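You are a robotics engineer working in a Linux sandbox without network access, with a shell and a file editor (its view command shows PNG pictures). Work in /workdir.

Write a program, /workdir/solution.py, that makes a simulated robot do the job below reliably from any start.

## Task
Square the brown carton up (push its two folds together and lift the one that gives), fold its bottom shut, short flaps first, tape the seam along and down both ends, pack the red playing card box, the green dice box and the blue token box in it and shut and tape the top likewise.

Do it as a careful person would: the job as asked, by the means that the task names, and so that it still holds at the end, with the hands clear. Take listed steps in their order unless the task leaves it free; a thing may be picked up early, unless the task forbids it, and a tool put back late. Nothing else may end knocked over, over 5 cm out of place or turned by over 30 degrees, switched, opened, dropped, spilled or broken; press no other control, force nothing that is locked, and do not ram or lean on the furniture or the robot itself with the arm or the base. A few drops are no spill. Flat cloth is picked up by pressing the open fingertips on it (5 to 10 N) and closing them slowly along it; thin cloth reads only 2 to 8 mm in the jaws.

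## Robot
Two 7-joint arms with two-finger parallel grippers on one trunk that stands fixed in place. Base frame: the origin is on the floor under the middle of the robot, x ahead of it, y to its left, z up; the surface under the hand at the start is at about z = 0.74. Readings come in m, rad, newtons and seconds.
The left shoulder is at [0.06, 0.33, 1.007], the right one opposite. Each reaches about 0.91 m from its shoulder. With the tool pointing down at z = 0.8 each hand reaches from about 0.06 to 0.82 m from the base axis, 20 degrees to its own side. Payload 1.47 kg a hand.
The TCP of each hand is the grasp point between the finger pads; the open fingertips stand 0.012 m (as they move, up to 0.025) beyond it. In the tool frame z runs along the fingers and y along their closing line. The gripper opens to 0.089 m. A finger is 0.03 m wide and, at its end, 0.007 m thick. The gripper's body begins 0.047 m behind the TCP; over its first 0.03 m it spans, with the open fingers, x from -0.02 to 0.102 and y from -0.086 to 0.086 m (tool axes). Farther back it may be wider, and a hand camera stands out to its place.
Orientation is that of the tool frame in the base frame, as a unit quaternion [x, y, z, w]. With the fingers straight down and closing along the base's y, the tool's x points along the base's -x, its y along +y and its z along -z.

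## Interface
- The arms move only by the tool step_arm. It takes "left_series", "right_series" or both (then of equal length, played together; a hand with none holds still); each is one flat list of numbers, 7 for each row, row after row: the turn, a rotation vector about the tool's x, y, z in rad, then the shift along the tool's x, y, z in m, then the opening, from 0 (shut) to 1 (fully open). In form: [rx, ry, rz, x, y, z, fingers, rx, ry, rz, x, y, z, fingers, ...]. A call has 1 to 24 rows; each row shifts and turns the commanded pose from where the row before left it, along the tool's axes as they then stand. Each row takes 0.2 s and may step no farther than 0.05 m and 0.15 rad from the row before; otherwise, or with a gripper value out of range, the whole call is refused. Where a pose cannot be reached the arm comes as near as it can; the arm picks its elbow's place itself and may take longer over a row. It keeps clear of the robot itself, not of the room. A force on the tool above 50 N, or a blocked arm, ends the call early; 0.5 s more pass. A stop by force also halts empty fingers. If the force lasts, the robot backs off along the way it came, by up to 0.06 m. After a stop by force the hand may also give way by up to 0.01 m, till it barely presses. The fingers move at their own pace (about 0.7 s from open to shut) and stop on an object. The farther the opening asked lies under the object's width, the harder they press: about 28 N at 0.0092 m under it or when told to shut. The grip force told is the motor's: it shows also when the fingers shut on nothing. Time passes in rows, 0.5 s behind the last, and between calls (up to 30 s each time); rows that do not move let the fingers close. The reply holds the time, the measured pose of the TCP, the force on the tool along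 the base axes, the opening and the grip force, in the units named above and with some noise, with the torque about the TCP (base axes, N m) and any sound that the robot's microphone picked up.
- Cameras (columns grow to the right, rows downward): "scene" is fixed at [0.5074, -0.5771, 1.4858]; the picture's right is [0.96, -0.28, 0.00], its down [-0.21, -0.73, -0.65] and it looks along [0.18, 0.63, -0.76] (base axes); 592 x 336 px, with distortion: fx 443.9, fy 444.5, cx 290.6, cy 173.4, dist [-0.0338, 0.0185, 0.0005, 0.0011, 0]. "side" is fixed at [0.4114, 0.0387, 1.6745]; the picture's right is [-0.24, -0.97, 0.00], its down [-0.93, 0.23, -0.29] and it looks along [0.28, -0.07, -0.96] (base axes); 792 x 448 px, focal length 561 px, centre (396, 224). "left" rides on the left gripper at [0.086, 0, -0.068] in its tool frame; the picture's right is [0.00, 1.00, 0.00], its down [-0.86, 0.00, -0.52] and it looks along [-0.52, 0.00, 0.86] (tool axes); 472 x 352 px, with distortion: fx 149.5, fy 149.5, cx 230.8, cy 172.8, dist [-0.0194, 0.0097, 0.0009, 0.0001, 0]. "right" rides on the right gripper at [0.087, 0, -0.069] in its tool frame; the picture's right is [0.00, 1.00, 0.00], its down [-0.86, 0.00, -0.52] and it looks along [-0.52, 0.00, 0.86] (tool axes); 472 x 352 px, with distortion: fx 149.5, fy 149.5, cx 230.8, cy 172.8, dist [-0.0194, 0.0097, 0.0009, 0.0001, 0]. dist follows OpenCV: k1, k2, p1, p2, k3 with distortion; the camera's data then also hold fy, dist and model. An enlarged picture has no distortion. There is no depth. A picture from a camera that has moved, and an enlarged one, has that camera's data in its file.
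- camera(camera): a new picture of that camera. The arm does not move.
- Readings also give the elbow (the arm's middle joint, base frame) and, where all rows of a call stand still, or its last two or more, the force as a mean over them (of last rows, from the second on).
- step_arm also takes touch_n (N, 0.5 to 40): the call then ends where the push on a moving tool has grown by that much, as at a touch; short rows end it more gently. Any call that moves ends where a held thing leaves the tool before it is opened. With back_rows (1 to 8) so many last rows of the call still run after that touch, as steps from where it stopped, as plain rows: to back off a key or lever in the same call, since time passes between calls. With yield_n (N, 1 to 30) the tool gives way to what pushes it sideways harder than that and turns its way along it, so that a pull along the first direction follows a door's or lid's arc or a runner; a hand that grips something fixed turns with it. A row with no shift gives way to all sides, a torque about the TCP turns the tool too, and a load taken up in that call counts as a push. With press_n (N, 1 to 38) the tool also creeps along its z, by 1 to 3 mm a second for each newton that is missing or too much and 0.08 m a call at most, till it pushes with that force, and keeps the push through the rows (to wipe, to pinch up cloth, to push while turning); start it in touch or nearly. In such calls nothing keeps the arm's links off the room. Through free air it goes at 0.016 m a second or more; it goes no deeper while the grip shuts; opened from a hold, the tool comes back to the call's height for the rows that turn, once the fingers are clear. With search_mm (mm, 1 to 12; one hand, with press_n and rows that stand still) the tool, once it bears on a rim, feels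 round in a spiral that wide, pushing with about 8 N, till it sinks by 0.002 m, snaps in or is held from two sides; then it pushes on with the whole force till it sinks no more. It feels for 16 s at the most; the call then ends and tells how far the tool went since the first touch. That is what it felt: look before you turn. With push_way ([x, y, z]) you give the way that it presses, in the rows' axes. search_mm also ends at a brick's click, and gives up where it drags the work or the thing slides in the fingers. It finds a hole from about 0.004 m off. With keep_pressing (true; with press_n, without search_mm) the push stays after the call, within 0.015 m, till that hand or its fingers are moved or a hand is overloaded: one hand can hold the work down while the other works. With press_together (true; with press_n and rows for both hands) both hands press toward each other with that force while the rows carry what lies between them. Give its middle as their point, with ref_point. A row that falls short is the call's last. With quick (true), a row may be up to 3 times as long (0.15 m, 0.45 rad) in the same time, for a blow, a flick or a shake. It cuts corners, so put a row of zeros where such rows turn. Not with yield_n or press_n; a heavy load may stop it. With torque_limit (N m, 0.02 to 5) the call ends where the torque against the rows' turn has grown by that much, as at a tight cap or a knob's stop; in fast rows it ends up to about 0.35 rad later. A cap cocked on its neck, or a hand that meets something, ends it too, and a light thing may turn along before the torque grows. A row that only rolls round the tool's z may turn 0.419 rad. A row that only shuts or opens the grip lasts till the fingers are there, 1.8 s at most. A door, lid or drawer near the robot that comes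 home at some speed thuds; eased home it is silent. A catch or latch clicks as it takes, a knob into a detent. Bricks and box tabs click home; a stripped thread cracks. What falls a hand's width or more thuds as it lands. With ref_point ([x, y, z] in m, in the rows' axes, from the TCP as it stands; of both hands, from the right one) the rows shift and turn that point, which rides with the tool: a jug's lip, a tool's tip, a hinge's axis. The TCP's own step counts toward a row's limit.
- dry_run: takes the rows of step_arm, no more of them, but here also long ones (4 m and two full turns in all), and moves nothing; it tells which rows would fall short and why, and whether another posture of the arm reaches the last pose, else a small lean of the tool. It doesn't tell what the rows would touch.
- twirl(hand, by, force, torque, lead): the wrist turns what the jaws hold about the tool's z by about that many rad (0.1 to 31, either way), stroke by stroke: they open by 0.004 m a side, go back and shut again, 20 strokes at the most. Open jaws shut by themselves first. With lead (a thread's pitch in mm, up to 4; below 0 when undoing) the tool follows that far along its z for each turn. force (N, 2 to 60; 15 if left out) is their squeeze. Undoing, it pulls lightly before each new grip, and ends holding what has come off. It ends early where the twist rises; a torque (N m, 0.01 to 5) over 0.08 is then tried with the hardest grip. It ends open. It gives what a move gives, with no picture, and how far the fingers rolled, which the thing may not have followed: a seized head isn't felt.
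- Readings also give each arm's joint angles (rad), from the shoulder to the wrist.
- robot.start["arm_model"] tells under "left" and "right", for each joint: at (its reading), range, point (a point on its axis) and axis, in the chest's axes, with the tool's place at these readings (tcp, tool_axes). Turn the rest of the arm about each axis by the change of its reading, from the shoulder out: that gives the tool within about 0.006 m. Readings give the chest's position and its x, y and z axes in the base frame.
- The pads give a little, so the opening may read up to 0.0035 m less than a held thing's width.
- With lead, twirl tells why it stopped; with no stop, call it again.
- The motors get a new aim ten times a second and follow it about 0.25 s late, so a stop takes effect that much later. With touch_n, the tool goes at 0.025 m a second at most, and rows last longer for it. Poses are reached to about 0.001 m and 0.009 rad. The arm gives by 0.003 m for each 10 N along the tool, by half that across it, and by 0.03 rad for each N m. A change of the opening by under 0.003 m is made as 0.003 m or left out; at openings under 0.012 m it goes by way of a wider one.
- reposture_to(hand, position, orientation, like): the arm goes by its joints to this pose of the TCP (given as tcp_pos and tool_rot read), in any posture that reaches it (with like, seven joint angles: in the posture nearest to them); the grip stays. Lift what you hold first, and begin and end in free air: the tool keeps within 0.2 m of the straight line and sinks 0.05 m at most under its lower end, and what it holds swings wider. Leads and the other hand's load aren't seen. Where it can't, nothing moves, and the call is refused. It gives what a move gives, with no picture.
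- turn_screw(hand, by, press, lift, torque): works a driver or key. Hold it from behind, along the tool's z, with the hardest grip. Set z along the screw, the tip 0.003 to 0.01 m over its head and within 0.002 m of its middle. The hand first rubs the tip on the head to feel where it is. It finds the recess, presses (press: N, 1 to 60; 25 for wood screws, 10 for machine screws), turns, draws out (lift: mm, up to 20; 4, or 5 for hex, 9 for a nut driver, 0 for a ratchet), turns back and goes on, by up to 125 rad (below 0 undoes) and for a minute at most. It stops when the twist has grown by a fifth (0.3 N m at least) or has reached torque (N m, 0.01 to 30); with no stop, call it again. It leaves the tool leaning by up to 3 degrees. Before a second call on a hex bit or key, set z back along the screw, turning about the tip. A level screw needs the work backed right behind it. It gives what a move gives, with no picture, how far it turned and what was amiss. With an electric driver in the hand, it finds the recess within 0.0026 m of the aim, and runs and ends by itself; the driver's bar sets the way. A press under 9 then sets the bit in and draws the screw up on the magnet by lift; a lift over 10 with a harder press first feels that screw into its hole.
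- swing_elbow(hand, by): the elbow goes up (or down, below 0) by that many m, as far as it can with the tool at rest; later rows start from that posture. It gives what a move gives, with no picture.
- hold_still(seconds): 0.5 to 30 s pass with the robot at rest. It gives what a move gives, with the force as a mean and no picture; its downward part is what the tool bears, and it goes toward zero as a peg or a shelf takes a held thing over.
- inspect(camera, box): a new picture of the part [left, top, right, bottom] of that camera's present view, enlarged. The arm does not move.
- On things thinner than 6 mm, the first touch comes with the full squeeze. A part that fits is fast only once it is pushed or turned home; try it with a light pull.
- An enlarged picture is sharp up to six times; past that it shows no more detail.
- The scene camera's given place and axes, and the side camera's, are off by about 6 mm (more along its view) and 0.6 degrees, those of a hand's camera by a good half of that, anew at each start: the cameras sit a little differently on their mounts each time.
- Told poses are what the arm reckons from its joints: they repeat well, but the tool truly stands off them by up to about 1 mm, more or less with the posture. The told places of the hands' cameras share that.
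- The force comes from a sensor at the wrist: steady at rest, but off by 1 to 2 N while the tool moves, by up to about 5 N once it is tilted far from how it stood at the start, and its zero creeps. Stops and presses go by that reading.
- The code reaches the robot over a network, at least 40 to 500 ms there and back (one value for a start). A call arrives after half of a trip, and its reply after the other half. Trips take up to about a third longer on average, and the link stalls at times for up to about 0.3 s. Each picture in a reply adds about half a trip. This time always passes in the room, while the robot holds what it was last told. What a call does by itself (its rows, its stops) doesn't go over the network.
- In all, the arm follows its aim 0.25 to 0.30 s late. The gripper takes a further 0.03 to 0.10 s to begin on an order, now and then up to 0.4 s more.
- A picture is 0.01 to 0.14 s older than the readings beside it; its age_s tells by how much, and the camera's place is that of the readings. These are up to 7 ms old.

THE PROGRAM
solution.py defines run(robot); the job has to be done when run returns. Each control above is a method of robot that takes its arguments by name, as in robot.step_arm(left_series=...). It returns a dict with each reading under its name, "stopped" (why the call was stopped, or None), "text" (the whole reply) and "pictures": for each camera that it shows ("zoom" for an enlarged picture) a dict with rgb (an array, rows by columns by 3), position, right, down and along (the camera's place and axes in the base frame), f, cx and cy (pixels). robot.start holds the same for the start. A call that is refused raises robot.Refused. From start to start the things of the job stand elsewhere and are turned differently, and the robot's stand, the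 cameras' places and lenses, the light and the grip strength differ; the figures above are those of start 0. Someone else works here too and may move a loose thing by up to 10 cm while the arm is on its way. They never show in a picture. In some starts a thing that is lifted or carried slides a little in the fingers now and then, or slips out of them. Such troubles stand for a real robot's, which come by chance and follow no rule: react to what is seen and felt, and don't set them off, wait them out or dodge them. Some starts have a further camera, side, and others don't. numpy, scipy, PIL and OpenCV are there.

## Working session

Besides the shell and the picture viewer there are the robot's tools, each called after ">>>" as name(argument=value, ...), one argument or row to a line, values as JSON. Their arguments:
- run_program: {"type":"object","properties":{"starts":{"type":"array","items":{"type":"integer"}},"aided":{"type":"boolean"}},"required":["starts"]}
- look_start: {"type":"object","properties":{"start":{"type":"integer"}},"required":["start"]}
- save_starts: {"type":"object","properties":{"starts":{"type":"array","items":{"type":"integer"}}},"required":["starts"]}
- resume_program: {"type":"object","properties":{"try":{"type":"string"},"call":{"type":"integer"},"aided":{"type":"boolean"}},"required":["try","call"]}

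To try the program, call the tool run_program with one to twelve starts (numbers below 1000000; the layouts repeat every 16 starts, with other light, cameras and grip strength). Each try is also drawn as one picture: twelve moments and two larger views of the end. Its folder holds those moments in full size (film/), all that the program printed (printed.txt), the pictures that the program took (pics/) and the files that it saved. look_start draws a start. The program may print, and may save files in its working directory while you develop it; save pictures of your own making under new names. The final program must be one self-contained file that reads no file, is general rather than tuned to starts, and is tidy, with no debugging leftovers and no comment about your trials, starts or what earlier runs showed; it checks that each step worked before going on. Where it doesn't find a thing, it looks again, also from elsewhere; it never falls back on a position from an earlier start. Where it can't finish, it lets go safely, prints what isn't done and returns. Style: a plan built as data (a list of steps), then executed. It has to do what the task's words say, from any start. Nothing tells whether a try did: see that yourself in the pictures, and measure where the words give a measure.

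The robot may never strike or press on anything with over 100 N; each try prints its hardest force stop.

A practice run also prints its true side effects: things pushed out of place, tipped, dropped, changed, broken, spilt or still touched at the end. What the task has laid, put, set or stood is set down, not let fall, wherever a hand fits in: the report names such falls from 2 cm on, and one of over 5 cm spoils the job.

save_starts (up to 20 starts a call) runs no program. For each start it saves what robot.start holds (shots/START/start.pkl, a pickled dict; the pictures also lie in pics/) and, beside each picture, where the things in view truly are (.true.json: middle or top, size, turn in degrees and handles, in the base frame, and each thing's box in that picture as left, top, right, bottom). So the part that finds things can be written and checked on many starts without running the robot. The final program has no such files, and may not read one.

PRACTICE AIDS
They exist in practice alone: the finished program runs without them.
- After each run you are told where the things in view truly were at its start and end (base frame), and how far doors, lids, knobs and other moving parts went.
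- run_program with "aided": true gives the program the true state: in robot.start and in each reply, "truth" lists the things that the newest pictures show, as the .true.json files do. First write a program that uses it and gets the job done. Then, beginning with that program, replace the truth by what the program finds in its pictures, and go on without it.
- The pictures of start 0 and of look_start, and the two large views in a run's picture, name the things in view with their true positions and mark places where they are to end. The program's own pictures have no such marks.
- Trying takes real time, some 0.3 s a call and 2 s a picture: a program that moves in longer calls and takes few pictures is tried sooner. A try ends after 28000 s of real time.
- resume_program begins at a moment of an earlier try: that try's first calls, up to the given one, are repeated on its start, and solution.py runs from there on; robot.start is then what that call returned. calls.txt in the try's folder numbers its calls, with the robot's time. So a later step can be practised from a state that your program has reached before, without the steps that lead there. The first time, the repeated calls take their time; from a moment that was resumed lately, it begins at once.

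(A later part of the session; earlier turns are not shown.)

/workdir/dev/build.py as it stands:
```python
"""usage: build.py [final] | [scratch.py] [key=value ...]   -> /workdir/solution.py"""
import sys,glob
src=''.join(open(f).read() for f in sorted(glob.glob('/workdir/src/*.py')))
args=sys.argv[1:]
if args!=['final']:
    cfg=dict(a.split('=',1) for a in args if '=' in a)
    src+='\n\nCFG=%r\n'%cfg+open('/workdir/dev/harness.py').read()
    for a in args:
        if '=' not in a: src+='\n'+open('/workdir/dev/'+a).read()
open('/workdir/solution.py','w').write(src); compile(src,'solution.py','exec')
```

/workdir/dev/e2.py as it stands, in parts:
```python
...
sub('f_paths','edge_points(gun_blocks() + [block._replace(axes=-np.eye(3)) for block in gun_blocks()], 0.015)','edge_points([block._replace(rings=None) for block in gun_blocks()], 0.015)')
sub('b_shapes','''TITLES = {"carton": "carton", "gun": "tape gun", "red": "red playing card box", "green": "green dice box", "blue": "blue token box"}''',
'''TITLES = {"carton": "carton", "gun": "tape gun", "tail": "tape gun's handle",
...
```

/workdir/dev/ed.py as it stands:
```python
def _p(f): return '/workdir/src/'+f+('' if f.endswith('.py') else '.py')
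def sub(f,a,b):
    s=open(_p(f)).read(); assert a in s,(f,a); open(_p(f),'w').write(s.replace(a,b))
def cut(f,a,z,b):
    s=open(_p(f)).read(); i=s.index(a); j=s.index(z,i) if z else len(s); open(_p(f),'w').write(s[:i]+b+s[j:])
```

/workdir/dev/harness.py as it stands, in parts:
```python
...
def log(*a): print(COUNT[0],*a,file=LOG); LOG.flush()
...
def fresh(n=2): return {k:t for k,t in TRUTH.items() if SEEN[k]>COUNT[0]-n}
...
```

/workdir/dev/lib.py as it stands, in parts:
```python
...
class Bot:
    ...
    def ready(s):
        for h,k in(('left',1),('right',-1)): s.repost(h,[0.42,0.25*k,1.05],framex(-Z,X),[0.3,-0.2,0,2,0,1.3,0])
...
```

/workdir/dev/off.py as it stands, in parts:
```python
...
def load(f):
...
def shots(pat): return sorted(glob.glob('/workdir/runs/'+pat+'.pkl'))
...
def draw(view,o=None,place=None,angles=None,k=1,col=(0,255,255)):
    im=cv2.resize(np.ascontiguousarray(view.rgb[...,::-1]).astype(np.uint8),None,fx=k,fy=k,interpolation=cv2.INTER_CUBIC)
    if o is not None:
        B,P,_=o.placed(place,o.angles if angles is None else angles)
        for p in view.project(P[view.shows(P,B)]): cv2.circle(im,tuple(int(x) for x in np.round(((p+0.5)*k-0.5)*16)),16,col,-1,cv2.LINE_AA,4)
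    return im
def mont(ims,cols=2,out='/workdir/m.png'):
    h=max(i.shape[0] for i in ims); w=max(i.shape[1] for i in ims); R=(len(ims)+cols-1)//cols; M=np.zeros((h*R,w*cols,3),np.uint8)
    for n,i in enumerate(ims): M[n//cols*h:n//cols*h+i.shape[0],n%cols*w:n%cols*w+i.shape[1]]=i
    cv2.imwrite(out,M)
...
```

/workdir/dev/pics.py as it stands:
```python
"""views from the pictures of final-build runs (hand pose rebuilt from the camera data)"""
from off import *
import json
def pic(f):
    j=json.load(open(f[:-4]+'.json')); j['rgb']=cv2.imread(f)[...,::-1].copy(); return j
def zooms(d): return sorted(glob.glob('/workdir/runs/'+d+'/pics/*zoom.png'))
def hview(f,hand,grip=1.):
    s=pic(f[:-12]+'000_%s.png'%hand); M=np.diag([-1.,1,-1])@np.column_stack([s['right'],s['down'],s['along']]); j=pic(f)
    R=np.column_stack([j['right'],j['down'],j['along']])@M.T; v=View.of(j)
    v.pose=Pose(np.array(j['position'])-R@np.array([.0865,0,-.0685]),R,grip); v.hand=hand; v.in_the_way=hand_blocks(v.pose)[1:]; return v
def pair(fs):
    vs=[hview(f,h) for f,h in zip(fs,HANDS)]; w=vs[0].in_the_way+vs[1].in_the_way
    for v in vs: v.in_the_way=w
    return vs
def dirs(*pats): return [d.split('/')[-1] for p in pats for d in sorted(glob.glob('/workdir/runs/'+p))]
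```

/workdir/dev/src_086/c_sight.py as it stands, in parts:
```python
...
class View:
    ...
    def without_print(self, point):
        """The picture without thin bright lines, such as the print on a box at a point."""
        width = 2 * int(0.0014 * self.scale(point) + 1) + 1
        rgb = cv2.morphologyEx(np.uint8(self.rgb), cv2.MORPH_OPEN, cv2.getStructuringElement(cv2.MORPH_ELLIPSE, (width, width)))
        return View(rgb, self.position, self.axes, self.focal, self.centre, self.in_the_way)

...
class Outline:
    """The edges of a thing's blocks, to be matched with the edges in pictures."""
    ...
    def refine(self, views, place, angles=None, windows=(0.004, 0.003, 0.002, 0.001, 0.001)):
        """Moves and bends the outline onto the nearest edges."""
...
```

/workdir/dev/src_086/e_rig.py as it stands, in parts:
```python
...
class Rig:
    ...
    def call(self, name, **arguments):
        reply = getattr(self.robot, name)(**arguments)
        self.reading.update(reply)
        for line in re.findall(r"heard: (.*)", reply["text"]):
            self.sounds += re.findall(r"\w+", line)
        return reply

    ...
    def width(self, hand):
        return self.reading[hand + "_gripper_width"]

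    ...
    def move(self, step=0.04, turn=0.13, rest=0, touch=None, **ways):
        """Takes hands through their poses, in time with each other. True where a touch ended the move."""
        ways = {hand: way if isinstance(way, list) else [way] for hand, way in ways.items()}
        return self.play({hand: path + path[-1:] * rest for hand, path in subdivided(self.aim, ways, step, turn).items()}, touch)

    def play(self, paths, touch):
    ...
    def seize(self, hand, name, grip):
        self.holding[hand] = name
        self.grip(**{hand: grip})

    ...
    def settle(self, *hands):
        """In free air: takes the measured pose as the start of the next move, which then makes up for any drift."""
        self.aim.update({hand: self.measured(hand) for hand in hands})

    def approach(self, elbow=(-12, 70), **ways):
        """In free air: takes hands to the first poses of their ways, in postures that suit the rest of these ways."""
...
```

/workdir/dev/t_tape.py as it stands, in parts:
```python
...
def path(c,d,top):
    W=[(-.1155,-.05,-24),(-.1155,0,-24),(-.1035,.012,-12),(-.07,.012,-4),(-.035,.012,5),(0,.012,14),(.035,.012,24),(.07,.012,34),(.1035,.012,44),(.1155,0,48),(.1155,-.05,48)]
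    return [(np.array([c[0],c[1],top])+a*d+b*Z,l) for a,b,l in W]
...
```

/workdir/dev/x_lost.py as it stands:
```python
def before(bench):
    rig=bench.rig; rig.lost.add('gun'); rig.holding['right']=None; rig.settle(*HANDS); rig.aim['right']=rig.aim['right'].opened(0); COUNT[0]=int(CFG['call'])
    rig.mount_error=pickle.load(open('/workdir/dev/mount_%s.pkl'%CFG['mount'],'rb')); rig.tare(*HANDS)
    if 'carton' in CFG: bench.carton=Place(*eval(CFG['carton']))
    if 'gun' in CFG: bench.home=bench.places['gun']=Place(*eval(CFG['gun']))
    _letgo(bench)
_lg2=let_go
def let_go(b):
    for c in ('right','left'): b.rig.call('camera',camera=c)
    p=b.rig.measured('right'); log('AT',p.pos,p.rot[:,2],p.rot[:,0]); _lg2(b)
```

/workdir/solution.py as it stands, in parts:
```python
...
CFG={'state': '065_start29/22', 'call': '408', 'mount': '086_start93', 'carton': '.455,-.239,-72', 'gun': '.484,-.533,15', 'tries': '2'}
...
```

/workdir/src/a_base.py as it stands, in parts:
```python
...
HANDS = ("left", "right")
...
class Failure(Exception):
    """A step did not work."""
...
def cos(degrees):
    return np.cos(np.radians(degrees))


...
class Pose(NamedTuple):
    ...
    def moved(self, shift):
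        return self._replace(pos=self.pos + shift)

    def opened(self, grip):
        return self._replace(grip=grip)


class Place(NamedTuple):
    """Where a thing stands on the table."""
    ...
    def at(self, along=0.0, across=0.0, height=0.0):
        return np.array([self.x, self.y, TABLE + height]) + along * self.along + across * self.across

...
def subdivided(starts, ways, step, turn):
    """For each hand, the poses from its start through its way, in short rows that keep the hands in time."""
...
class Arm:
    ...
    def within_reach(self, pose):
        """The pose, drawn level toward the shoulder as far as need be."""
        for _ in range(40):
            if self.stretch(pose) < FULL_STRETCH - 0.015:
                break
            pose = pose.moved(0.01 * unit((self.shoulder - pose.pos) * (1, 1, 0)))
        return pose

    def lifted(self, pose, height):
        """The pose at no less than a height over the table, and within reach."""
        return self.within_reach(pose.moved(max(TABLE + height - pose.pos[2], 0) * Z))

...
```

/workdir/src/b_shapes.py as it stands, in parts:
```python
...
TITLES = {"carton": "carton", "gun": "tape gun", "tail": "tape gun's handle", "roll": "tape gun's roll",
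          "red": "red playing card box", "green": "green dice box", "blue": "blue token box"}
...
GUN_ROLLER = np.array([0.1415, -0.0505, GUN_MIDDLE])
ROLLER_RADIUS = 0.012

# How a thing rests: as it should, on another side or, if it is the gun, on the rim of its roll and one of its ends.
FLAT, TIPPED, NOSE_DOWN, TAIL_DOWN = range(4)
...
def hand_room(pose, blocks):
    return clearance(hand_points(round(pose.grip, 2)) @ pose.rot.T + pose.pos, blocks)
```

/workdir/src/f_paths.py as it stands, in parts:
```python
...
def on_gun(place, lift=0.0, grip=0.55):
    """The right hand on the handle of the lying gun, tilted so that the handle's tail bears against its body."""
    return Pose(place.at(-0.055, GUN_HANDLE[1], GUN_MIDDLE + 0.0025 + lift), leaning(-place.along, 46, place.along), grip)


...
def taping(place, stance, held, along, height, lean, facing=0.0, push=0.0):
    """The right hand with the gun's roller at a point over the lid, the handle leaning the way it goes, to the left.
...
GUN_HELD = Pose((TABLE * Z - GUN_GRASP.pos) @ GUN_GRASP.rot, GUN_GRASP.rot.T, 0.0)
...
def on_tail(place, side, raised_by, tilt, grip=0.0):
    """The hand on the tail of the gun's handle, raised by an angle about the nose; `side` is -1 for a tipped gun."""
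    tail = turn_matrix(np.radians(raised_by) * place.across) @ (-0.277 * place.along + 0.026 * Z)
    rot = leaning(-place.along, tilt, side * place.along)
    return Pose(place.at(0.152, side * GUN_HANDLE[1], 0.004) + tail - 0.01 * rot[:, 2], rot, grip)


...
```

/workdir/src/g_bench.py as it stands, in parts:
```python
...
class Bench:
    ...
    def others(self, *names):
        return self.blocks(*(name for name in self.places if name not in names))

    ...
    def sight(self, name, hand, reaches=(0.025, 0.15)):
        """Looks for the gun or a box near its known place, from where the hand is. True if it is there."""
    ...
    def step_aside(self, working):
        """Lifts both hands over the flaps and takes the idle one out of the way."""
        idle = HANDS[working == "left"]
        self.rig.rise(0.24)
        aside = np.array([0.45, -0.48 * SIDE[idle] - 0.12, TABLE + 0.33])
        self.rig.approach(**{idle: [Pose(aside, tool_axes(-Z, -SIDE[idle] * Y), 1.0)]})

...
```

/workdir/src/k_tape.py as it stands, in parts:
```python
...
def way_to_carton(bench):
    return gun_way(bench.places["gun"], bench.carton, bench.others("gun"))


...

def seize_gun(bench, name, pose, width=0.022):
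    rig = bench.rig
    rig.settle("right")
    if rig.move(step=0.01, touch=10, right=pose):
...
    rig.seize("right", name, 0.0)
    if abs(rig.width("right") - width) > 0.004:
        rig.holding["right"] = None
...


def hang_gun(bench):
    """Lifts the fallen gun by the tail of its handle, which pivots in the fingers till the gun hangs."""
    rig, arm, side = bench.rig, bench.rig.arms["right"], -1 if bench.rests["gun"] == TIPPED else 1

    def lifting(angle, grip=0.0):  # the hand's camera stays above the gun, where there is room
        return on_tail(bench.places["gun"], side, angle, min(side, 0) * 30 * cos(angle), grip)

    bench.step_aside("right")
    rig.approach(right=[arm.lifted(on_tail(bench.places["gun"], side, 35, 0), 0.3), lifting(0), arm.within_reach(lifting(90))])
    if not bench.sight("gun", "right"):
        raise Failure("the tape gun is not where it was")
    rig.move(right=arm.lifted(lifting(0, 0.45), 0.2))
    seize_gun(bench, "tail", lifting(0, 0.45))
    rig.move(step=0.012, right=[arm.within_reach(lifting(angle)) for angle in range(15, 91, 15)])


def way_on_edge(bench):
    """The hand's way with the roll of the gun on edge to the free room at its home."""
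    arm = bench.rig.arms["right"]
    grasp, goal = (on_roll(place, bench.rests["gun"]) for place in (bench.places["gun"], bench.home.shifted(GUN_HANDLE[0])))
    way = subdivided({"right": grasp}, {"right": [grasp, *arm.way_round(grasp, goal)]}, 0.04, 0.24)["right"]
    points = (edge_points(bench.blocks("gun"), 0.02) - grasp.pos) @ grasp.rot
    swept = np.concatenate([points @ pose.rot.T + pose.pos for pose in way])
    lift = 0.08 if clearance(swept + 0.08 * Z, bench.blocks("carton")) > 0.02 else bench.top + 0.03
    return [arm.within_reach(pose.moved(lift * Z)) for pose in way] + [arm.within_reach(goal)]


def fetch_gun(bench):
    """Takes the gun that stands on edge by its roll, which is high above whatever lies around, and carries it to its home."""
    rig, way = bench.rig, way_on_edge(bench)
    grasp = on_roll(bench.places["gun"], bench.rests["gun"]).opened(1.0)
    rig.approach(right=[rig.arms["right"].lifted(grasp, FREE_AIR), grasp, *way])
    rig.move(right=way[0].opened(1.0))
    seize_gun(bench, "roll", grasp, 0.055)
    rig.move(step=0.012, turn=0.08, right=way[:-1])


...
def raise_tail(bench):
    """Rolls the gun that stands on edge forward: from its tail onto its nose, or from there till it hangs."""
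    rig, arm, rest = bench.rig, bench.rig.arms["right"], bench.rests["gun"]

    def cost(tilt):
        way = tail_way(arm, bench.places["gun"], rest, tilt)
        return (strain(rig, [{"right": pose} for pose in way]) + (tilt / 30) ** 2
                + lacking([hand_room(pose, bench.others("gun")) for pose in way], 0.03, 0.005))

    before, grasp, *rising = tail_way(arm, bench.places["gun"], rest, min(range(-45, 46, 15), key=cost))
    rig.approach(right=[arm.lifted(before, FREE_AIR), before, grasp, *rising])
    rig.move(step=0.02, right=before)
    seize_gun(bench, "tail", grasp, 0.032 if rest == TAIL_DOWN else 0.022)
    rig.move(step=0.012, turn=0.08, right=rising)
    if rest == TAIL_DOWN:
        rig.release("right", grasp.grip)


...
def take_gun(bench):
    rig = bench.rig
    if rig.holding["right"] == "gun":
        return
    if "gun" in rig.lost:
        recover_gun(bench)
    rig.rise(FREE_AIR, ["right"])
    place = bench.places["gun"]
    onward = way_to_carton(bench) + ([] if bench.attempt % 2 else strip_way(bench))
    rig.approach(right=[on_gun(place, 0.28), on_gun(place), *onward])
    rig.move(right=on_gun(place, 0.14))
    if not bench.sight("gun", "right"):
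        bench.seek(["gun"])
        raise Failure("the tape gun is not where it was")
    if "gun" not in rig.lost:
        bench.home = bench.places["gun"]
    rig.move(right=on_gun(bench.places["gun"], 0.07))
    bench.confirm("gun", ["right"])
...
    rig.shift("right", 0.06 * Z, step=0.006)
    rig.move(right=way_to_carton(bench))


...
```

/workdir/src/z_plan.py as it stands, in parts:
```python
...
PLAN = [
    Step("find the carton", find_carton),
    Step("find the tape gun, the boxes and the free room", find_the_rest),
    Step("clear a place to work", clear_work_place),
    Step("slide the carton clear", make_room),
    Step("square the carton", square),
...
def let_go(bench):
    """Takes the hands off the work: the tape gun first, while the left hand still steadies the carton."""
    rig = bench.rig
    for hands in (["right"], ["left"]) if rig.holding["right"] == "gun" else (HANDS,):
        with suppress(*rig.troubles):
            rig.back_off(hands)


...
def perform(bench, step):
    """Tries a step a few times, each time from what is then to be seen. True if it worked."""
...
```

```bash
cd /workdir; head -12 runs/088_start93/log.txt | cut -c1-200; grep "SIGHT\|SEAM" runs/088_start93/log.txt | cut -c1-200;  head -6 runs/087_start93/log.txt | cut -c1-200
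```

```text
426 resumed 22.st [ 9.086   0.5237 -0.1402  0.9021  0.5035 -0.4548  1.0841]
409 t910 before>let_go>back_off L F[ 0.  -0.2  0. ] w88.7/0 e0.2 sw63 q[-0.5  0.5 -0.9] R F[ 0.  -0.1  4.2] w88.4/0 e0.7 sw39 q[-1.2  0.8 -2.2] TEXT heard: thud
410 t914 before>let_go>back_off L F[0.  0.  0.1] w88.7/0 e0.9 sw63 q[-0.4  0.8 -0.8] 
410 ===== 22 put the gun back for good
412 SIGHT gun True rest0 [ 0.599 -0.571 84.075] err 1.2 -0.2 1.1
413 t924 return_gun>recover_gun>hang_gun L F[-0.3  0.1  0. ] w88.7/0 e2.0 sw22 q[-0.5  1.4  1.5] 
414 t927 return_gun>recover_gun>hang_gun L F[-0.3  0.   0.3] w88.7/0 e1.3 sw29 q[-0.4  1.5  1.8] 
415 t930 return_gun>recover_gun>hang_gun R F[-0.1  0.1  4.5] w88.4/0 e182.1 sw62 q[-0.9  1.8 -1.6] 
416 t932 return_gun>recover_gun>hang_gun R F[-0.1  0.3  3.9] w0.0/21 e0.4 sw62 q[-0.9  1.8 -1.6] 
417 SIGHT gun True rest0 [ 0.598 -0.571 83.34 ] err -0.4 0.0 0.3
418 t935 return_gun>recover_gun>hang_gun R F[0.  0.  4.3] w40.0/0 e1.0 sw64 q[-1.   1.6 -1.6] 
419 t942 return_gun>recover_gun>hang_gun R F[-0.2 -0.1  4.1] w40.0/0 e1.2 sw63 q[-1.2  1.3 -1.5] 
412 SIGHT gun True rest0 [ 0.599 -0.571 84.075] err 1.2 -0.2 1.1
417 SIGHT gun True rest0 [ 0.598 -0.571 83.34 ] err -0.4 0.0 0.3
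434 SIGHT gun True rest0 [ 0.498 -0.532 14.839] err 0.8 0.4 -0.2
441 SEAM True
426 resumed 22.st [ 9.084   0.5239 -0.1401  0.902   0.5041 -0.455   1.0863]
409 t910 before>let_go>back_off L F[-0.3  0.   0. ] w88.7/0 e0.3 sw63 q[-0.5  0.5 -0.9] R F[ 0.1  0.8 -0.3] w88.7/0 e1.7 sw39 q[-1.2  0.8 -2.2] 
410 t914 before>let_go>back_off L F[-0.3 -0.3 -0.1] w88.7/0 e2.0 sw63 q[-0.4  0.8 -0.8] 
410 ===== 22 put the gun back for good
412 SIGHT gun False rest0 [ 0.484 -0.533 15.   ] err 77.0 185.0 -72.0
413 t923 return_gun>recover_gun>seek L F[-0.6  0.2  0.4] w88.7/0 e1.6 sw18 q[-0.5  1.5  1.5] R F[ 0.   1.2 -0.2] w88.7/0 e1.4 sw-16 q[ 0.1  1.8 -0.4] 
```

View /workdir/runs/088_start93/film.png

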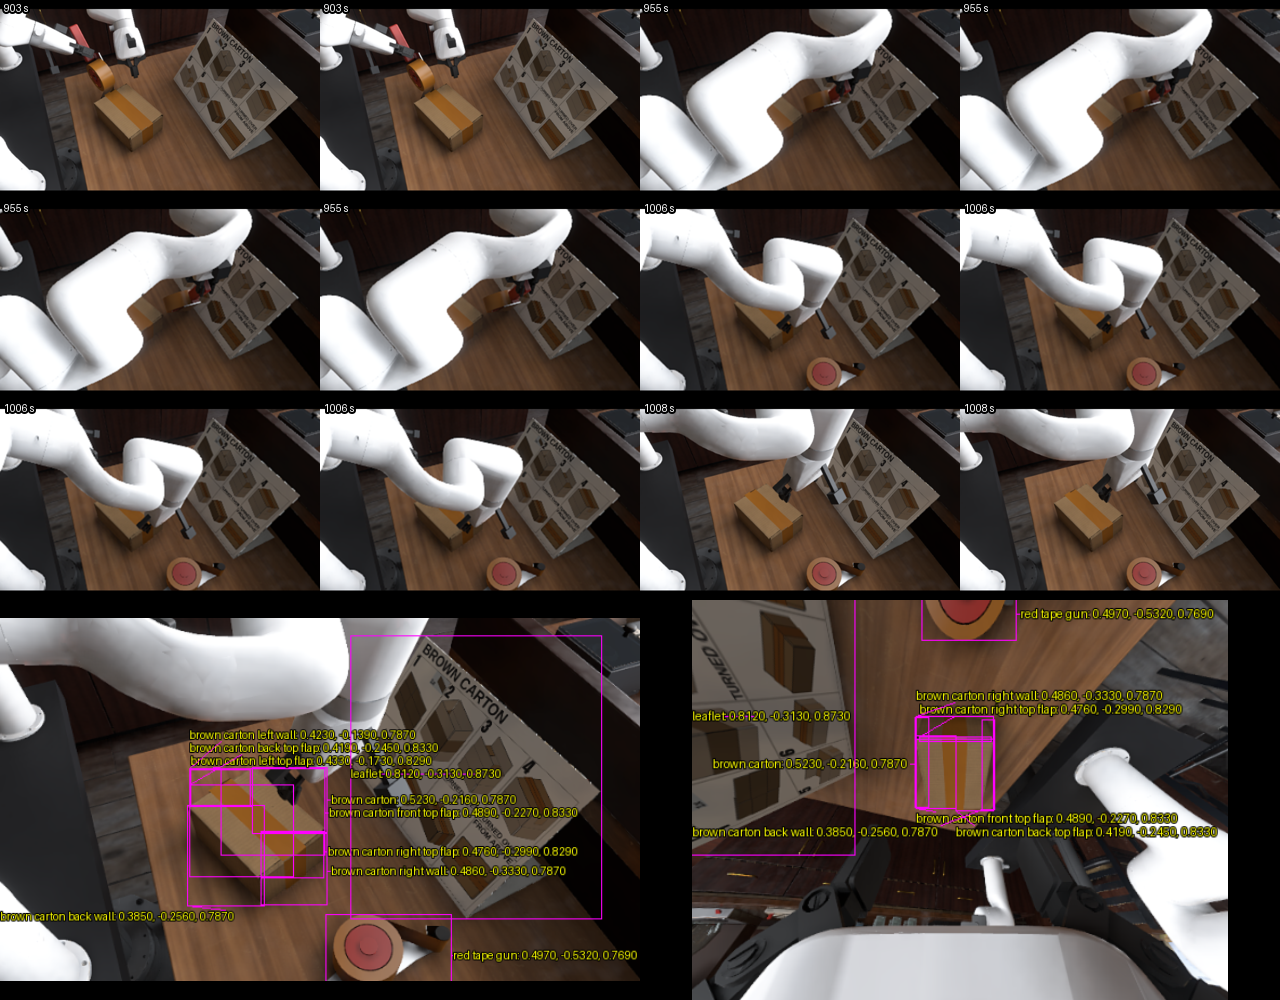

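```bash
cd /workdir/dev; python build.py x_lost.py state=065_start29/22 call=410 mount=086_start93 carton=.455,-.239,-72 gun=.484,-.533,15 tries=2
```

```text
(no output)
```

>>> resume_program(
  try="086_start93",
  call=410,
  aided=true,
)

```text
start 93: the program ran to its end; ended at 986 s after 28 calls; force stops 0; side effects: none; picture: runs/089_start93/film.png
truly, at the start (base frame, m): red playing card box middle [0.392, -0.042, 0.75], turned 166.0 degrees; brown carton inside top [0.502, -0.193, 0.813], turned -171.0 degrees; green dice box middle [0.515, -0.038, 0.758], turned 166.0 degrees; blue token box middle [0.654, 0.0, 0.756], turned 64.0 degrees; brown carton back top flap middle [0.384, -0.335, 0.751], turned to 0.0 degrees (shut 90.0, open 0.0); brown carton back wall middle [0.371, -0.255, 0.751], turned to 178.0 degrees (shut 90.0, open 0.0); brown carton front top flap middle [0.522, -0.312, 0.742], turned to 0.0 degrees (shut 90.0, open 0.0); brown carton left top flap middle [0.551, -0.304, 0.748], turned to 0.0 degrees (shut 90.0, open 0.0); red tape gun middle [0.484, -0.533, 0.769], turned 15.0 degrees; brown carton back bottom flap middle [0.357, -0.174, 0.751], turned to 0.0 degrees (shut 90.0, open 0.0); brown carton left wall middle [0.538, -0.227, 0.748], turned to 2.0 degrees (shut 90.0, open 0.0); brown carton front bottom flap middle [0.496, -0.152, 0.742], turned to 0.0 degrees (shut 90.0, open 0.0); brown carton left bottom flap middle [0.526, -0.151, 0.748], turned to 0.0 degrees (shut 90.0, open 0.0)
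truly, at the end (base frame, m): brown carton middle [0.523, -0.215, 0.787], turned -71.0 degrees; red tape gun middle [0.497, -0.43, 0.789], turned 41.0 degrees; brown carton right top flap middle [0.477, -0.297, 0.829], turned to 90.0 degrees (shut 90.0, open 0.0); brown carton right wall middle [0.487, -0.332, 0.787], turned to 92.0 degrees (shut 90.0, open 0.0); brown carton back top flap middle [0.419, -0.244, 0.833], turned to 90.3 degrees (shut 90.0, open 0.0); brown carton front top flap middle [0.489, -0.226, 0.833], turned to 90.3 degrees (shut 90.0, open 0.0); brown carton back wall middle [0.385, -0.256, 0.787], turned to 88.0 degrees (shut 90.0, open 0.0); valve spool middle [0.363, -0.744, 0.764], turned -94.0 degrees; brown carton left top flap middle [0.432, -0.173, 0.829], turned to 90.0 degrees (shut 90.0, open 0.0); white washer middle [0.445, -0.75, 0.758], turned 86.0 degrees; faucet lever middle [0.509, -0.754, 0.771], turned -94.0 degrees; valve spool middle [0.359, -0.796, 0.764], turned -94.0 degrees; white washer middle [0.441, -0.802, 0.758], turned 86.0 degrees
truly, parts that move: brown carton back top flap turns from 90 (shut) to 0 (open) degrees: 0 at the start, 0 to 90.3 on the way, 90.3 at the end; brown carton back wall turns from 90 (shut) to 0 (open) degrees: 178 at the start, 88 to 178 on the way, 88 at the end; brown carton front top flap turns from 90 (shut) to 0 (open) degrees: 0 at the start, 0 to 90.3 on the way, 90.3 at the end; brown carton left top flap turns from 90 (shut) to 0 (open) degrees: 0 at the start, 0 to 90 on the way, 90 at the end; brown carton back bottom flap turns from 90 (shut) to 0 (open) degrees: 0 at the start, 0 to 0 on the way, 0 at the end; brown carton left wall turns from 90 (shut) to 0 (open) degrees: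 2 at the start, 2 to 92 on the way, 92 at the end; brown carton front bottom flap turns from 90 (shut) to 0 (open) degrees: 0 at the start, 0 to 0 on the way, 0 at the end; brown carton left bottom flap turns from 90 (shut) to 0 (open) degrees: 0 at the start, 0 to 0 on the way, 0 at the end
put the gun back for good: the hand meets something above the tape gun's handle
put the gun back for good: the hand meets something above the tape gun's handle
GAVE UP 22 put the gun back for good
22@412 t 986 real 106
```

```bash
cd /workdir; cut -c1-210 runs/089_start93/log.txt; cd dev; python - <<'E'
from pics import *
ims=[]
for f in shots('089*/shot_*_gun'):
    d=load(f); b=d['bench']; r=b.rests['gun']; o=Outline(partial(gun_blocks,r),spacing=.005); v=d['views'][0]
    ims.append(draw(v,o,b.places['gun'])); print(f[-14:],r,o.refine([v.without_print(b.places['gun'].at())],b.places['gun']).support)
mont(ims+[cv2.imread(f) for f in sorted(glob.glob('/workdir/runs/089_start93/pics/*right.png'))[-2:]],3)
E
```

```text
426 resumed 22.st [ 9.138   0.5237 -0.1401  0.9021  0.5094 -0.4763  1.022 ]
411 t916 before>let_go>back_off L F[ 0.2 -0.3  0.2] w88.7/0 e0.1 sw63 q[-0.5  0.5 -0.9] R F[-0.1  0.3  3.9] w88.7/0 e0.5 sw33 q[-1.3  0.7 -2. ] 
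412 t919 before>let_go>back_off L F[ 0.1 -0.1  0.1] w88.7/0 e1.8 sw63 q[-0.4  0.8 -0.8] R F[ 0.5 -0.1  3.8] w88.7/0 e1.1 sw37 q[-1.2  0.8 -2.2] 
412 ===== 22 put the gun back for good
414 SIGHT gun False rest0 [ 0.484 -0.533 15.   ] err -14.0 -102.0 -26.0
415 t928 return_gun>recover_gun>seek L F[-0.1  0.2  0.5] w88.7/0 e2.1 sw18 q[-0.5  1.5  1.5] R F[ 0.2 -0.2  4. ] w88.7/0 e1.4 sw-18 q[ 0.2  1.8 -0.4] 
416 t931 return_gun>recover_gun>seek L F[ 0.  -0.2  0.1] w88.7/0 e1.6 sw8 q[-0.1  1.5  2.3] R F[ 0.  -0.2  4. ] w88.7/0 e1.8 sw5 q[-0.1  1.5  1.1] 
419 SIGHT gun True rest1 [ 0.493 -0.423 47.234] err -4.7 8.3 6.2
420 t942 return_gun>recover_gun>hang_gun L F[-0.3 -0.3  0.6] w88.7/0 e1.4 sw-10 q[0.1 1.4 1.4] 
421 t945 return_gun>recover_gun>hang_gun R F[0.  0.3 4.3] w0.0/22 e0.9 sw18 q[-0.2  1.3  2.2] 
422 SIGHT gun True rest1 [ 0.499 -0.422 42.389] err 0.7 8.6 1.4
423 t948 return_gun>recover_gun>hang_gun R F[ 0.2 -0.1  4.5] w40.0/0 e0.5 sw2 q[-0.4  1.4  2.4] 
424 t955 return_gun>recover_gun>hang_gun R F[ 0.1 -0.8  5.4] w40.0/0 e26.6 sw-9 q[-0.3  0.9  2.4] TEXT stopped in row 16 (right hand): the force on the tool changed by as much as was asked; the commanded pose n
426 AT [ 0.4003 -0.4926  0.8052] [-0.368  -0.3436 -0.864 ] [-0.6392 -0.5814  0.5034]
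426 TROUBLE Failure("the hand meets something above the tape gun's handle") seize_gun:1792<hang_gun:1811<recover_gun:1893<return_gun:2018
427 t958 let_go>let_go>let_go L F[-0.4  0.1  0.4] w88.7/0 e0.4 sw-10 q[0.1 1.4 1.4] R F[0.1 0.2 3.8] w40.0/0 e1.3 sw-8 q[-0.4  1.   2.4] 
428 t963 let_go>let_go>let_go R F[-0.2  0.1  4. ] w40.0/0 e1.1 sw7 q[-0.5  1.7  2.3] 
429 SIGHT gun True rest1 [ 0.494 -0.427 39.368] err -2.8 3.3 -1.6
430 t966 return_gun>recover_gun>hang_gun L F[-0.2  0.   0.6] w88.7/0 e1.0 sw-10 q[0.1 1.4 1.4] 
431 t968 return_gun>recover_gun>hang_gun R F[-0.1  0.9  3.7] w0.0/22 e1.2 sw19 q[-0.2  1.3  2.4] 
432 SIGHT gun True rest1 [ 0.495 -0.428 40.85 ] err -1.8 2.4 -0.1
433 t972 return_gun>recover_gun>hang_gun R F[0.  0.3 4. ] w40.0/0 e0.9 sw3 q[-0.5  1.4  2.4] 
434 t978 return_gun>recover_gun>hang_gun R F[0.5 0.  4.8] w40.0/0 e26.1 sw-9 q[-0.3  0.9  2.4] TEXT stopped in row 16 (right hand): the force on the tool changed by as much as was asked; the commanded pose now 
436 AT [ 0.394  -0.4942  0.8048] [-0.3751 -0.333  -0.8651] [-0.6568 -0.563   0.5015]
436 TROUBLE Failure("the hand meets something above the tape gun's handle") seize_gun:1792<hang_gun:1811<recover_gun:1893<return_gun:2018
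437 t982 let_go>let_go>let_go L F[-0.1  0.   0.4] w88.7/0 e1.2 sw-10 q[0.1 1.4 1.4] R F[-0.2  0.   3.6] w40.0/0 e0.8 sw-8 q[-0.4  1.   2.4] 
438 t986 let_go>let_go>let_go R F[-0.4  0.2  4. ] w40.0/0 e1.4 sw7 q[-0.5  1.8  2.3] 
t_0414_gun.pkl 0 0.2674482
t_0419_gun.pkl 1 0.47391888
t_0422_gun.pkl 1 0.56051224
t_0429_gun.pkl 1 0.55698436
t_0432_gun.pkl 1 0.6531387
```

View /workdir/m.png

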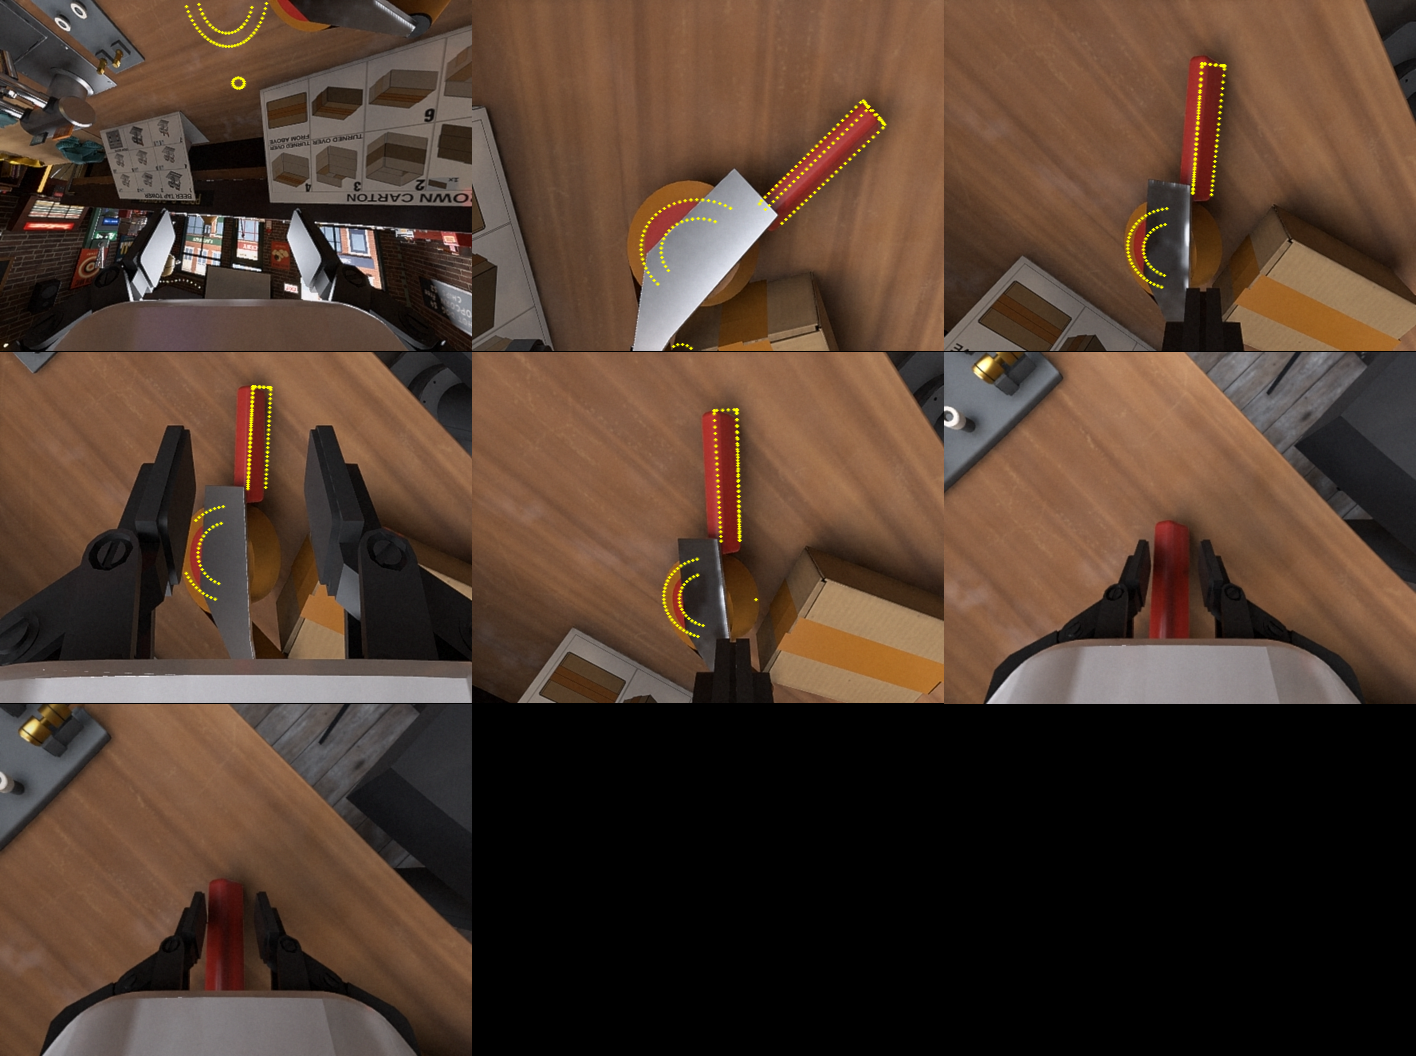

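```bash
cd /workdir/dev; python - <<'E'
from ed import *
cut('k_tape','def seize_gun','def way_on_edge','''def seize_gun(bench, name, pose, *widths):
    rig = bench.rig
    rig.settle("right")
    if rig.move(step=0.01, touch=10, right=pose):
        raise Failure(f"the hand meets something above the {TITLES[name]}")
    rig.seize("right", name, 0.0)
    if not min(widths) - 0.004 < rig.width("right") < max(widths) + 0.004:
        rig.holding["right"] = None
        raise Failure(f"it is not the {TITLES[name]} that is between the fingers")


def hang_gun(bench):
    """Lifts the fallen gun by the tail of its handle, which pivots in the fingers till the gun hangs."""
    rig, arm, side = bench.rig, bench.rig.arms["right"], -1 if bench.rests["gun"] == TIPPED else 1

    def lifting(angle, grip=0.0):
        return on_tail(bench.places["gun"], side, angle, tilt * cos(angle), grip)

    tilt = max((0, 30 * side), key=lambda tilt: min(hand_room(on_tail(bench.places["gun"], side, 0, tilt), bench.others("gun")), 0.02))
    bench.step_aside("right")
    rig.approach(right=[arm.lifted(on_tail(bench.places["gun"], side, 35, 0), 0.3), lifting(0), arm.within_reach(lifting(90))])
    if not bench.sight("gun", "right"):
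        raise Failure("the tape gun is not where it was")
    rig.move(right=arm.lifted(lifting(0, 0.55), 0.2))
    seize_gun(bench, "tail", lifting(0, 0.55), HANDLE_WIDTH, HANDLE_DEPTH)
    rig.move(step=0.012, right=[arm.within_reach(lifting(angle)) for angle in range(15, 91, 15)])


''')
sub('k_tape','''    def lifting(angle, grip=0.0):
        return on_tail(bench.places["gun"], side, angle, tilt * cos(angle), grip)

    tilt = max((0, 30 * side), key=lambda tilt: min(hand_room(on_tail(bench.places["gun"], side, 0, tilt), bench.others("gun")), 0.02))
''','''    def lifting(angle, grip=0.0):
        return on_tail(bench.places["gun"], side, angle, cramped * side * 30 * cos(angle), grip)

''')
sub('k_tape','''== TIPPED else 1
''','''== TIPPED else 1
    cramped = hand_room(on_tail(bench.places["gun"], side, 0, 0), bench.others("gun")) < 0.015
''')
sub('k_tape','grasp, 0.032 if rest == TAIL_DOWN else 0.022','grasp, HANDLE_DEPTH if rest == TAIL_DOWN else HANDLE_WIDTH')
sub('k_tape','seize_gun(bench, "gun", on_gun(bench.places["gun"]))','seize_gun(bench, "gun", on_gun(bench.places["gun"]), HANDLE_WIDTH)')
sub('k_tape','grasp, 0.055)','grasp, ROLL_WIDTH)')
sub('b_shapes','ROLLER_RADIUS = 0.012\n','ROLLER_RADIUS = 0.012\nHANDLE_WIDTH, HANDLE_DEPTH, ROLL_WIDTH = 0.022, 0.033, 0.055\n')
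E
cat > x_fall2.py <<'E'
def before(bench):
    """falls=.9,.7: open the fingers at that share of the way back over the carton"""
    rig=bench.rig
    rig.settle(*HANDS); rig.aim['right']=rig.aim['right'].opened(0); rig.holding['right']='gun'; COUNT[0]=int(CFG['call'])
    rig.mount_error=pickle.load(open('/workdir/dev/mount_%s.pkl'%CFG['mount'],'rb')); bench.carton=Place(*eval(CFG['carton'])); bench.home=bench.places['gun']=Place(*eval(CFG['gun']))
    for k in eval(CFG['falls']+','):
        bench.step_aside('right'); ready=way_to_carton(bench)[-1]; high=ready.moved((bench.top-.02)*Z); mid=taping(bench.carton,bench.stance,GUN_HELD,0,.06,10)
        with suppress(Failure):
            rig.move(right=[high,mid]); path=subdivided(rig.aim,{'right':[high,ready]},.025,.13)['right']; n=int(k*len(path))
            rig.play({'right':path[:n]+[p.opened(.4) for p in path[n:]+path[-1:]*2]},None)
        let_go(bench); rig.call('camera',camera='scene'); T=fresh(1).get('red tape gun'); n=COUNT[0]
        print('fall',k,'@%d'%n,T and (T['centre'],T['yaw'],T.get('tilt'))); log('FALL',k)
        if not perform(bench,PLAN[8]): print('NOT RECOVERED'); raise SystemExit
    perform(bench,PLAN[10])
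for _n in ('hang_gun','fetch_gun','raise_tail'):
    globals()[_n]=(lambda f:lambda b:(log('SIGHT do',f.__name__),f(b),log('SIGHT w',b.rig.width('right'))))(globals()[_n])
E
python build.py x_fall2.py state=065_start29/22 call=408 mount=086_start93 carton=.455,-.239,-72 gun=.484,-.533,15 tries=3 stop=22 falls=.6,.75,.5,.9,.4
```

```text
(no output)
```

>>> resume_program(
  try="086_start93",
  call=408,
  aided=true,
)

```text
start 93: the program ran to its end; ended at 1280 s after 129 calls; force stops 0; side effects: none; picture: runs/090_start93/film.png
truly, at the start (base frame, m): red playing card box middle [0.392, -0.042, 0.75], turned 166.0 degrees; brown carton inside top [0.502, -0.193, 0.813], turned -171.0 degrees; green dice box middle [0.515, -0.038, 0.758], turned 166.0 degrees; blue token box middle [0.654, 0.0, 0.756], turned 64.0 degrees; brown carton back top flap middle [0.384, -0.335, 0.751], turned to 0.0 degrees (shut 90.0, open 0.0); brown carton back wall middle [0.371, -0.255, 0.751], turned to 178.0 degrees (shut 90.0, open 0.0); brown carton front top flap middle [0.522, -0.312, 0.742], turned to 0.0 degrees (shut 90.0, open 0.0); brown carton left top flap middle [0.551, -0.304, 0.748], turned to 0.0 degrees (shut 90.0, open 0.0); red tape gun middle [0.484, -0.533, 0.769], turned 15.0 degrees; brown carton back bottom flap middle [0.357, -0.174, 0.751], turned to 0.0 degrees (shut 90.0, open 0.0); brown carton left wall middle [0.538, -0.227, 0.748], turned to 2.0 degrees (shut 90.0, open 0.0); brown carton front bottom flap middle [0.496, -0.152, 0.742], turned to 0.0 degrees (shut 90.0, open 0.0); brown carton left bottom flap middle [0.526, -0.151, 0.748], turned to 0.0 degrees (shut 90.0, open 0.0)
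truly, at the end (base frame, m): brown carton middle [0.518, -0.196, 0.787], turned -71.0 degrees; faucet lever middle [0.509, -0.754, 0.771], turned -94.0 degrees; faucet lever middle [0.506, -0.806, 0.771], turned -94.0 degrees; white washer middle [0.441, -0.803, 0.758], turned 76.0 degrees; red tape gun middle [0.625, -0.677, 0.769], turned 79.0 degrees; white washer middle [0.445, -0.702, 0.742], turned -107.0 degrees; valve spool middle [0.359, -0.796, 0.764], turned -94.0 degrees; valve spool middle [0.34, -0.742, 0.759], turned -87.0 degrees
truly, parts that move: brown carton back top flap turns from 90 (shut) to 0 (open) degrees: 0 at the start, 0 to 90.3 on the way, 90.3 at the end; brown carton back wall turns from 90 (shut) to 0 (open) degrees: 178 at the start, 88 to 178 on the way, 88 at the end; brown carton front top flap turns from 90 (shut) to 0 (open) degrees: 0 at the start, 0 to 90.3 on the way, 90.3 at the end; brown carton left top flap turns from 90 (shut) to 0 (open) degrees: 0 at the start, 0 to 90 on the way, 90 at the end; brown carton back bottom flap turns from 90 (shut) to 0 (open) degrees: 0 at the start, 0 to 0 on the way, 0 at the end; brown carton left wall turns from 90 (shut) to 0 (open) degrees: 2 at the start, 2 to 92 on the way, 92 at the end; brown carton front bottom flap turns from 90 (shut) to 0 (open) degrees: 0 at the start, 0 to 0 on the way, 0 at the end; brown carton left bottom flap turns from 90 (shut) to 0 (open) degrees: 0 at the start, 0 to 0 on the way, 0 at the end
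fall 0.6 @416 ([0.341, -0.652, 0.772], 135.0, 177)
take the tape gun: the tape gun's handle is not between the fingers
fall 0.75 @482 ([0.559, -0.605, 0.769], 27.0, 0)
fall 0.5 @521 ([0.625, -0.676, 0.769], 79.0, 0)
take the tape gun: the hand meets something above the tape gun's handle
take the tape gun: a hand cannot reach its place
take the tape gun: a hand cannot reach its place
NOT RECOVERED
```

```bash
cd /workdir; grep "SIGHT\|TROUBLE\|FALL" runs/090_start93/log.txt | cut -c1-190; sed -n '/^521 /,$p' runs/090_start93/log.txt | grep -v SIGHT | cut -c1-200 | head -12; cd dev; python - <<'E'
from pics import *
ims=[]
for f in shots('090*/shot_*_gun'):
    n=int(f[-12:-8])
    if not(n<445 or n>521): continue
    d=load(f); b=d['bench']; r=b.rests['gun']; o=Outline(partial(gun_blocks,r),spacing=.005); v=d['views'][0]
    ims.append(draw(v,o,b.places['gun'])); cv2.putText(ims[-1],str(n),(5,20),0,.6,(0,255,255),2)
mont(ims[:9],3)
E
```

```text
413 TROUBLE None 
416 FALL 0.6
418 SIGHT gun False rest0 [ 0.484 -0.533 15.   ] err 143.0 119.0 -120.0
424 SIGHT gun True rest1 [  0.339  -0.651 133.747] err -1.8 1.0 -1.3
424 SIGHT do hang_gun
427 SIGHT gun True rest1 [  0.34   -0.652 135.073] err -0.6 -0.4 0.1
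432 SIGHT w 0.022
437 TROUBLE Failure("the tape gun's handle is not between the fingers") check_holds:855<play:842<move:821<lay_gun:1876<recover_gun:1888<take_gun:1908
441 SIGHT gun False rest1 [  0.34   -0.652 135.073] err -72.6 -79.4 110.1
446 SIGHT gun True rest0 [ 0.414 -0.573 24.966] err 0.9 0.4 -0.0
446 SIGHT do hang_gun
449 SIGHT gun True rest0 [ 0.413 -0.573 24.854] err 0.3 0.3 -0.1
454 SIGHT w 0.022
465 SIGHT gun True rest0 [ 0.497 -0.531 14.54 ] err 0.8 -0.1 0.5
469 SIGHT gun True rest0 [ 0.497 -0.531 14.575] err 0.7 -0.1 0.6
471 SIGHT gun True rest0 [ 0.497 -0.531 14.582] err 0.7 -0.1 0.6
479 TROUBLE None 
482 FALL 0.75
484 SIGHT gun True rest0 [ 0.56  -0.606 27.14 ] err 1.2 -0.5 0.1
484 SIGHT do hang_gun
487 SIGHT gun True rest0 [ 0.559 -0.606 26.883] err -0.1 -0.7 -0.1
492 SIGHT w 0.022
503 SIGHT gun True rest0 [ 0.495 -0.529 14.892] err -0.1 -0.1 -0.1
508 SIGHT gun True rest0 [ 0.495 -0.529 14.882] err 0.2 -0.0 -0.1
510 SIGHT gun True rest0 [ 0.496 -0.529 14.885] err 0.5 0.1 -0.1
518 TROUBLE None 
521 FALL 0.5
523 SIGHT gun True rest1 [ 0.61  -0.666 98.381] err -15.1 9.9 19.4
523 SIGHT do hang_gun
527 SIGHT gun True rest0 [ 0.626 -0.674 79.562] err 1.1 1.6 0.6
529 TROUBLE Failure("the hand meets something above the tape gun's handle") seize_gun:1793<hang_gun:1813<<lambda>:2458<recover_gun:1895<take_gun:1908
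532 SIGHT gun True rest0 [ 0.626 -0.676 79.447] err 1.0 1.1 0.4
532 SIGHT do hang_gun
533 TROUBLE Failure('a hand cannot reach its place') approach:927<hang_gun:1809<<lambda>:2458<recover_gun:1895<take_gun:1908
535 SIGHT gun True rest0 [ 0.626 -0.676 79.398] err 0.8 1.1 0.4
535 SIGHT do hang_gun
536 TROUBLE Failure('a hand cannot reach its place') approach:927<hang_gun:1809<<lambda>:2458<recover_gun:1895<take_gun:1908
521 FALL 0.5
524 t1245 before>take_gun>recover_gun L F[-1.7  2.1  0.7] w88.7/0 e0.5 sw28 q[-0.3  1.5  1.8] 
525 t1250 before>take_gun>recover_gun R F[ 0.7 -0.1  3. ] w35.6/0 e201.1 sw59 q[-0.8  1.8  1.2] 
526 t1252 before>take_gun>recover_gun R F[ 0.7 -0.3  3. ] w0.0/23 e0.8 sw60 q[-0.9  1.7  1.2] 
528 t1255 before>take_gun>recover_gun R F[ 0.7 -0.6  3.6] w48.8/0 e1.4 sw59 q[-1.   1.6  1.4] 
529 t1263 before>take_gun>recover_gun R F[0.2 0.9 6. ] w49.7/1 e21.3 sw60 q[-1.1  1.4  1.4] TEXT stopped in row 17 (right hand): the force on the tool changed by as much as was asked; the commanded po
529 TROUBLE Failure("the hand meets something above the tape gun's handle") seize_gun:1793<hang_gun:1813<<lambda>:2458<recover_gun:1895<take_gun:1908
530 t1264 before>let_go>let_go L F[-1.7  1.9  0.7] w88.7/0 e0.9 sw30 q[-0.4  1.5  1.8] R F[ 0.7 -0.5  3. ] w48.8/0 e2.4 sw60 q[-1.1  1.4  1.4] 
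531 t1269 before>let_go>let_go R F[ 0.7 -0.3  2.5] w48.8/0 e2.3 sw57 q[-0.8  1.8  1.4] 
533 t1273 before>take_gun>recover_gun L F[-1.8  1.9  0.8] w88.7/0 e0.9 sw29 q[-0.4  1.5  1.8] 
533 TROUBLE Failure('a hand cannot reach its place') approach:927<hang_gun:1809<<lambda>:2458<recover_gun:1895<take_gun:1908
534 t1274 before>let_go>let_go L F[-1.9  1.9  0.9] w88.7/0 e0.6 sw30 q[-0.4  1.5  1.8] R F[ 0.1 -0.5  2.8] w48.8/0 e0.4 sw57 q[-0.8  1.8  1.4] 
```

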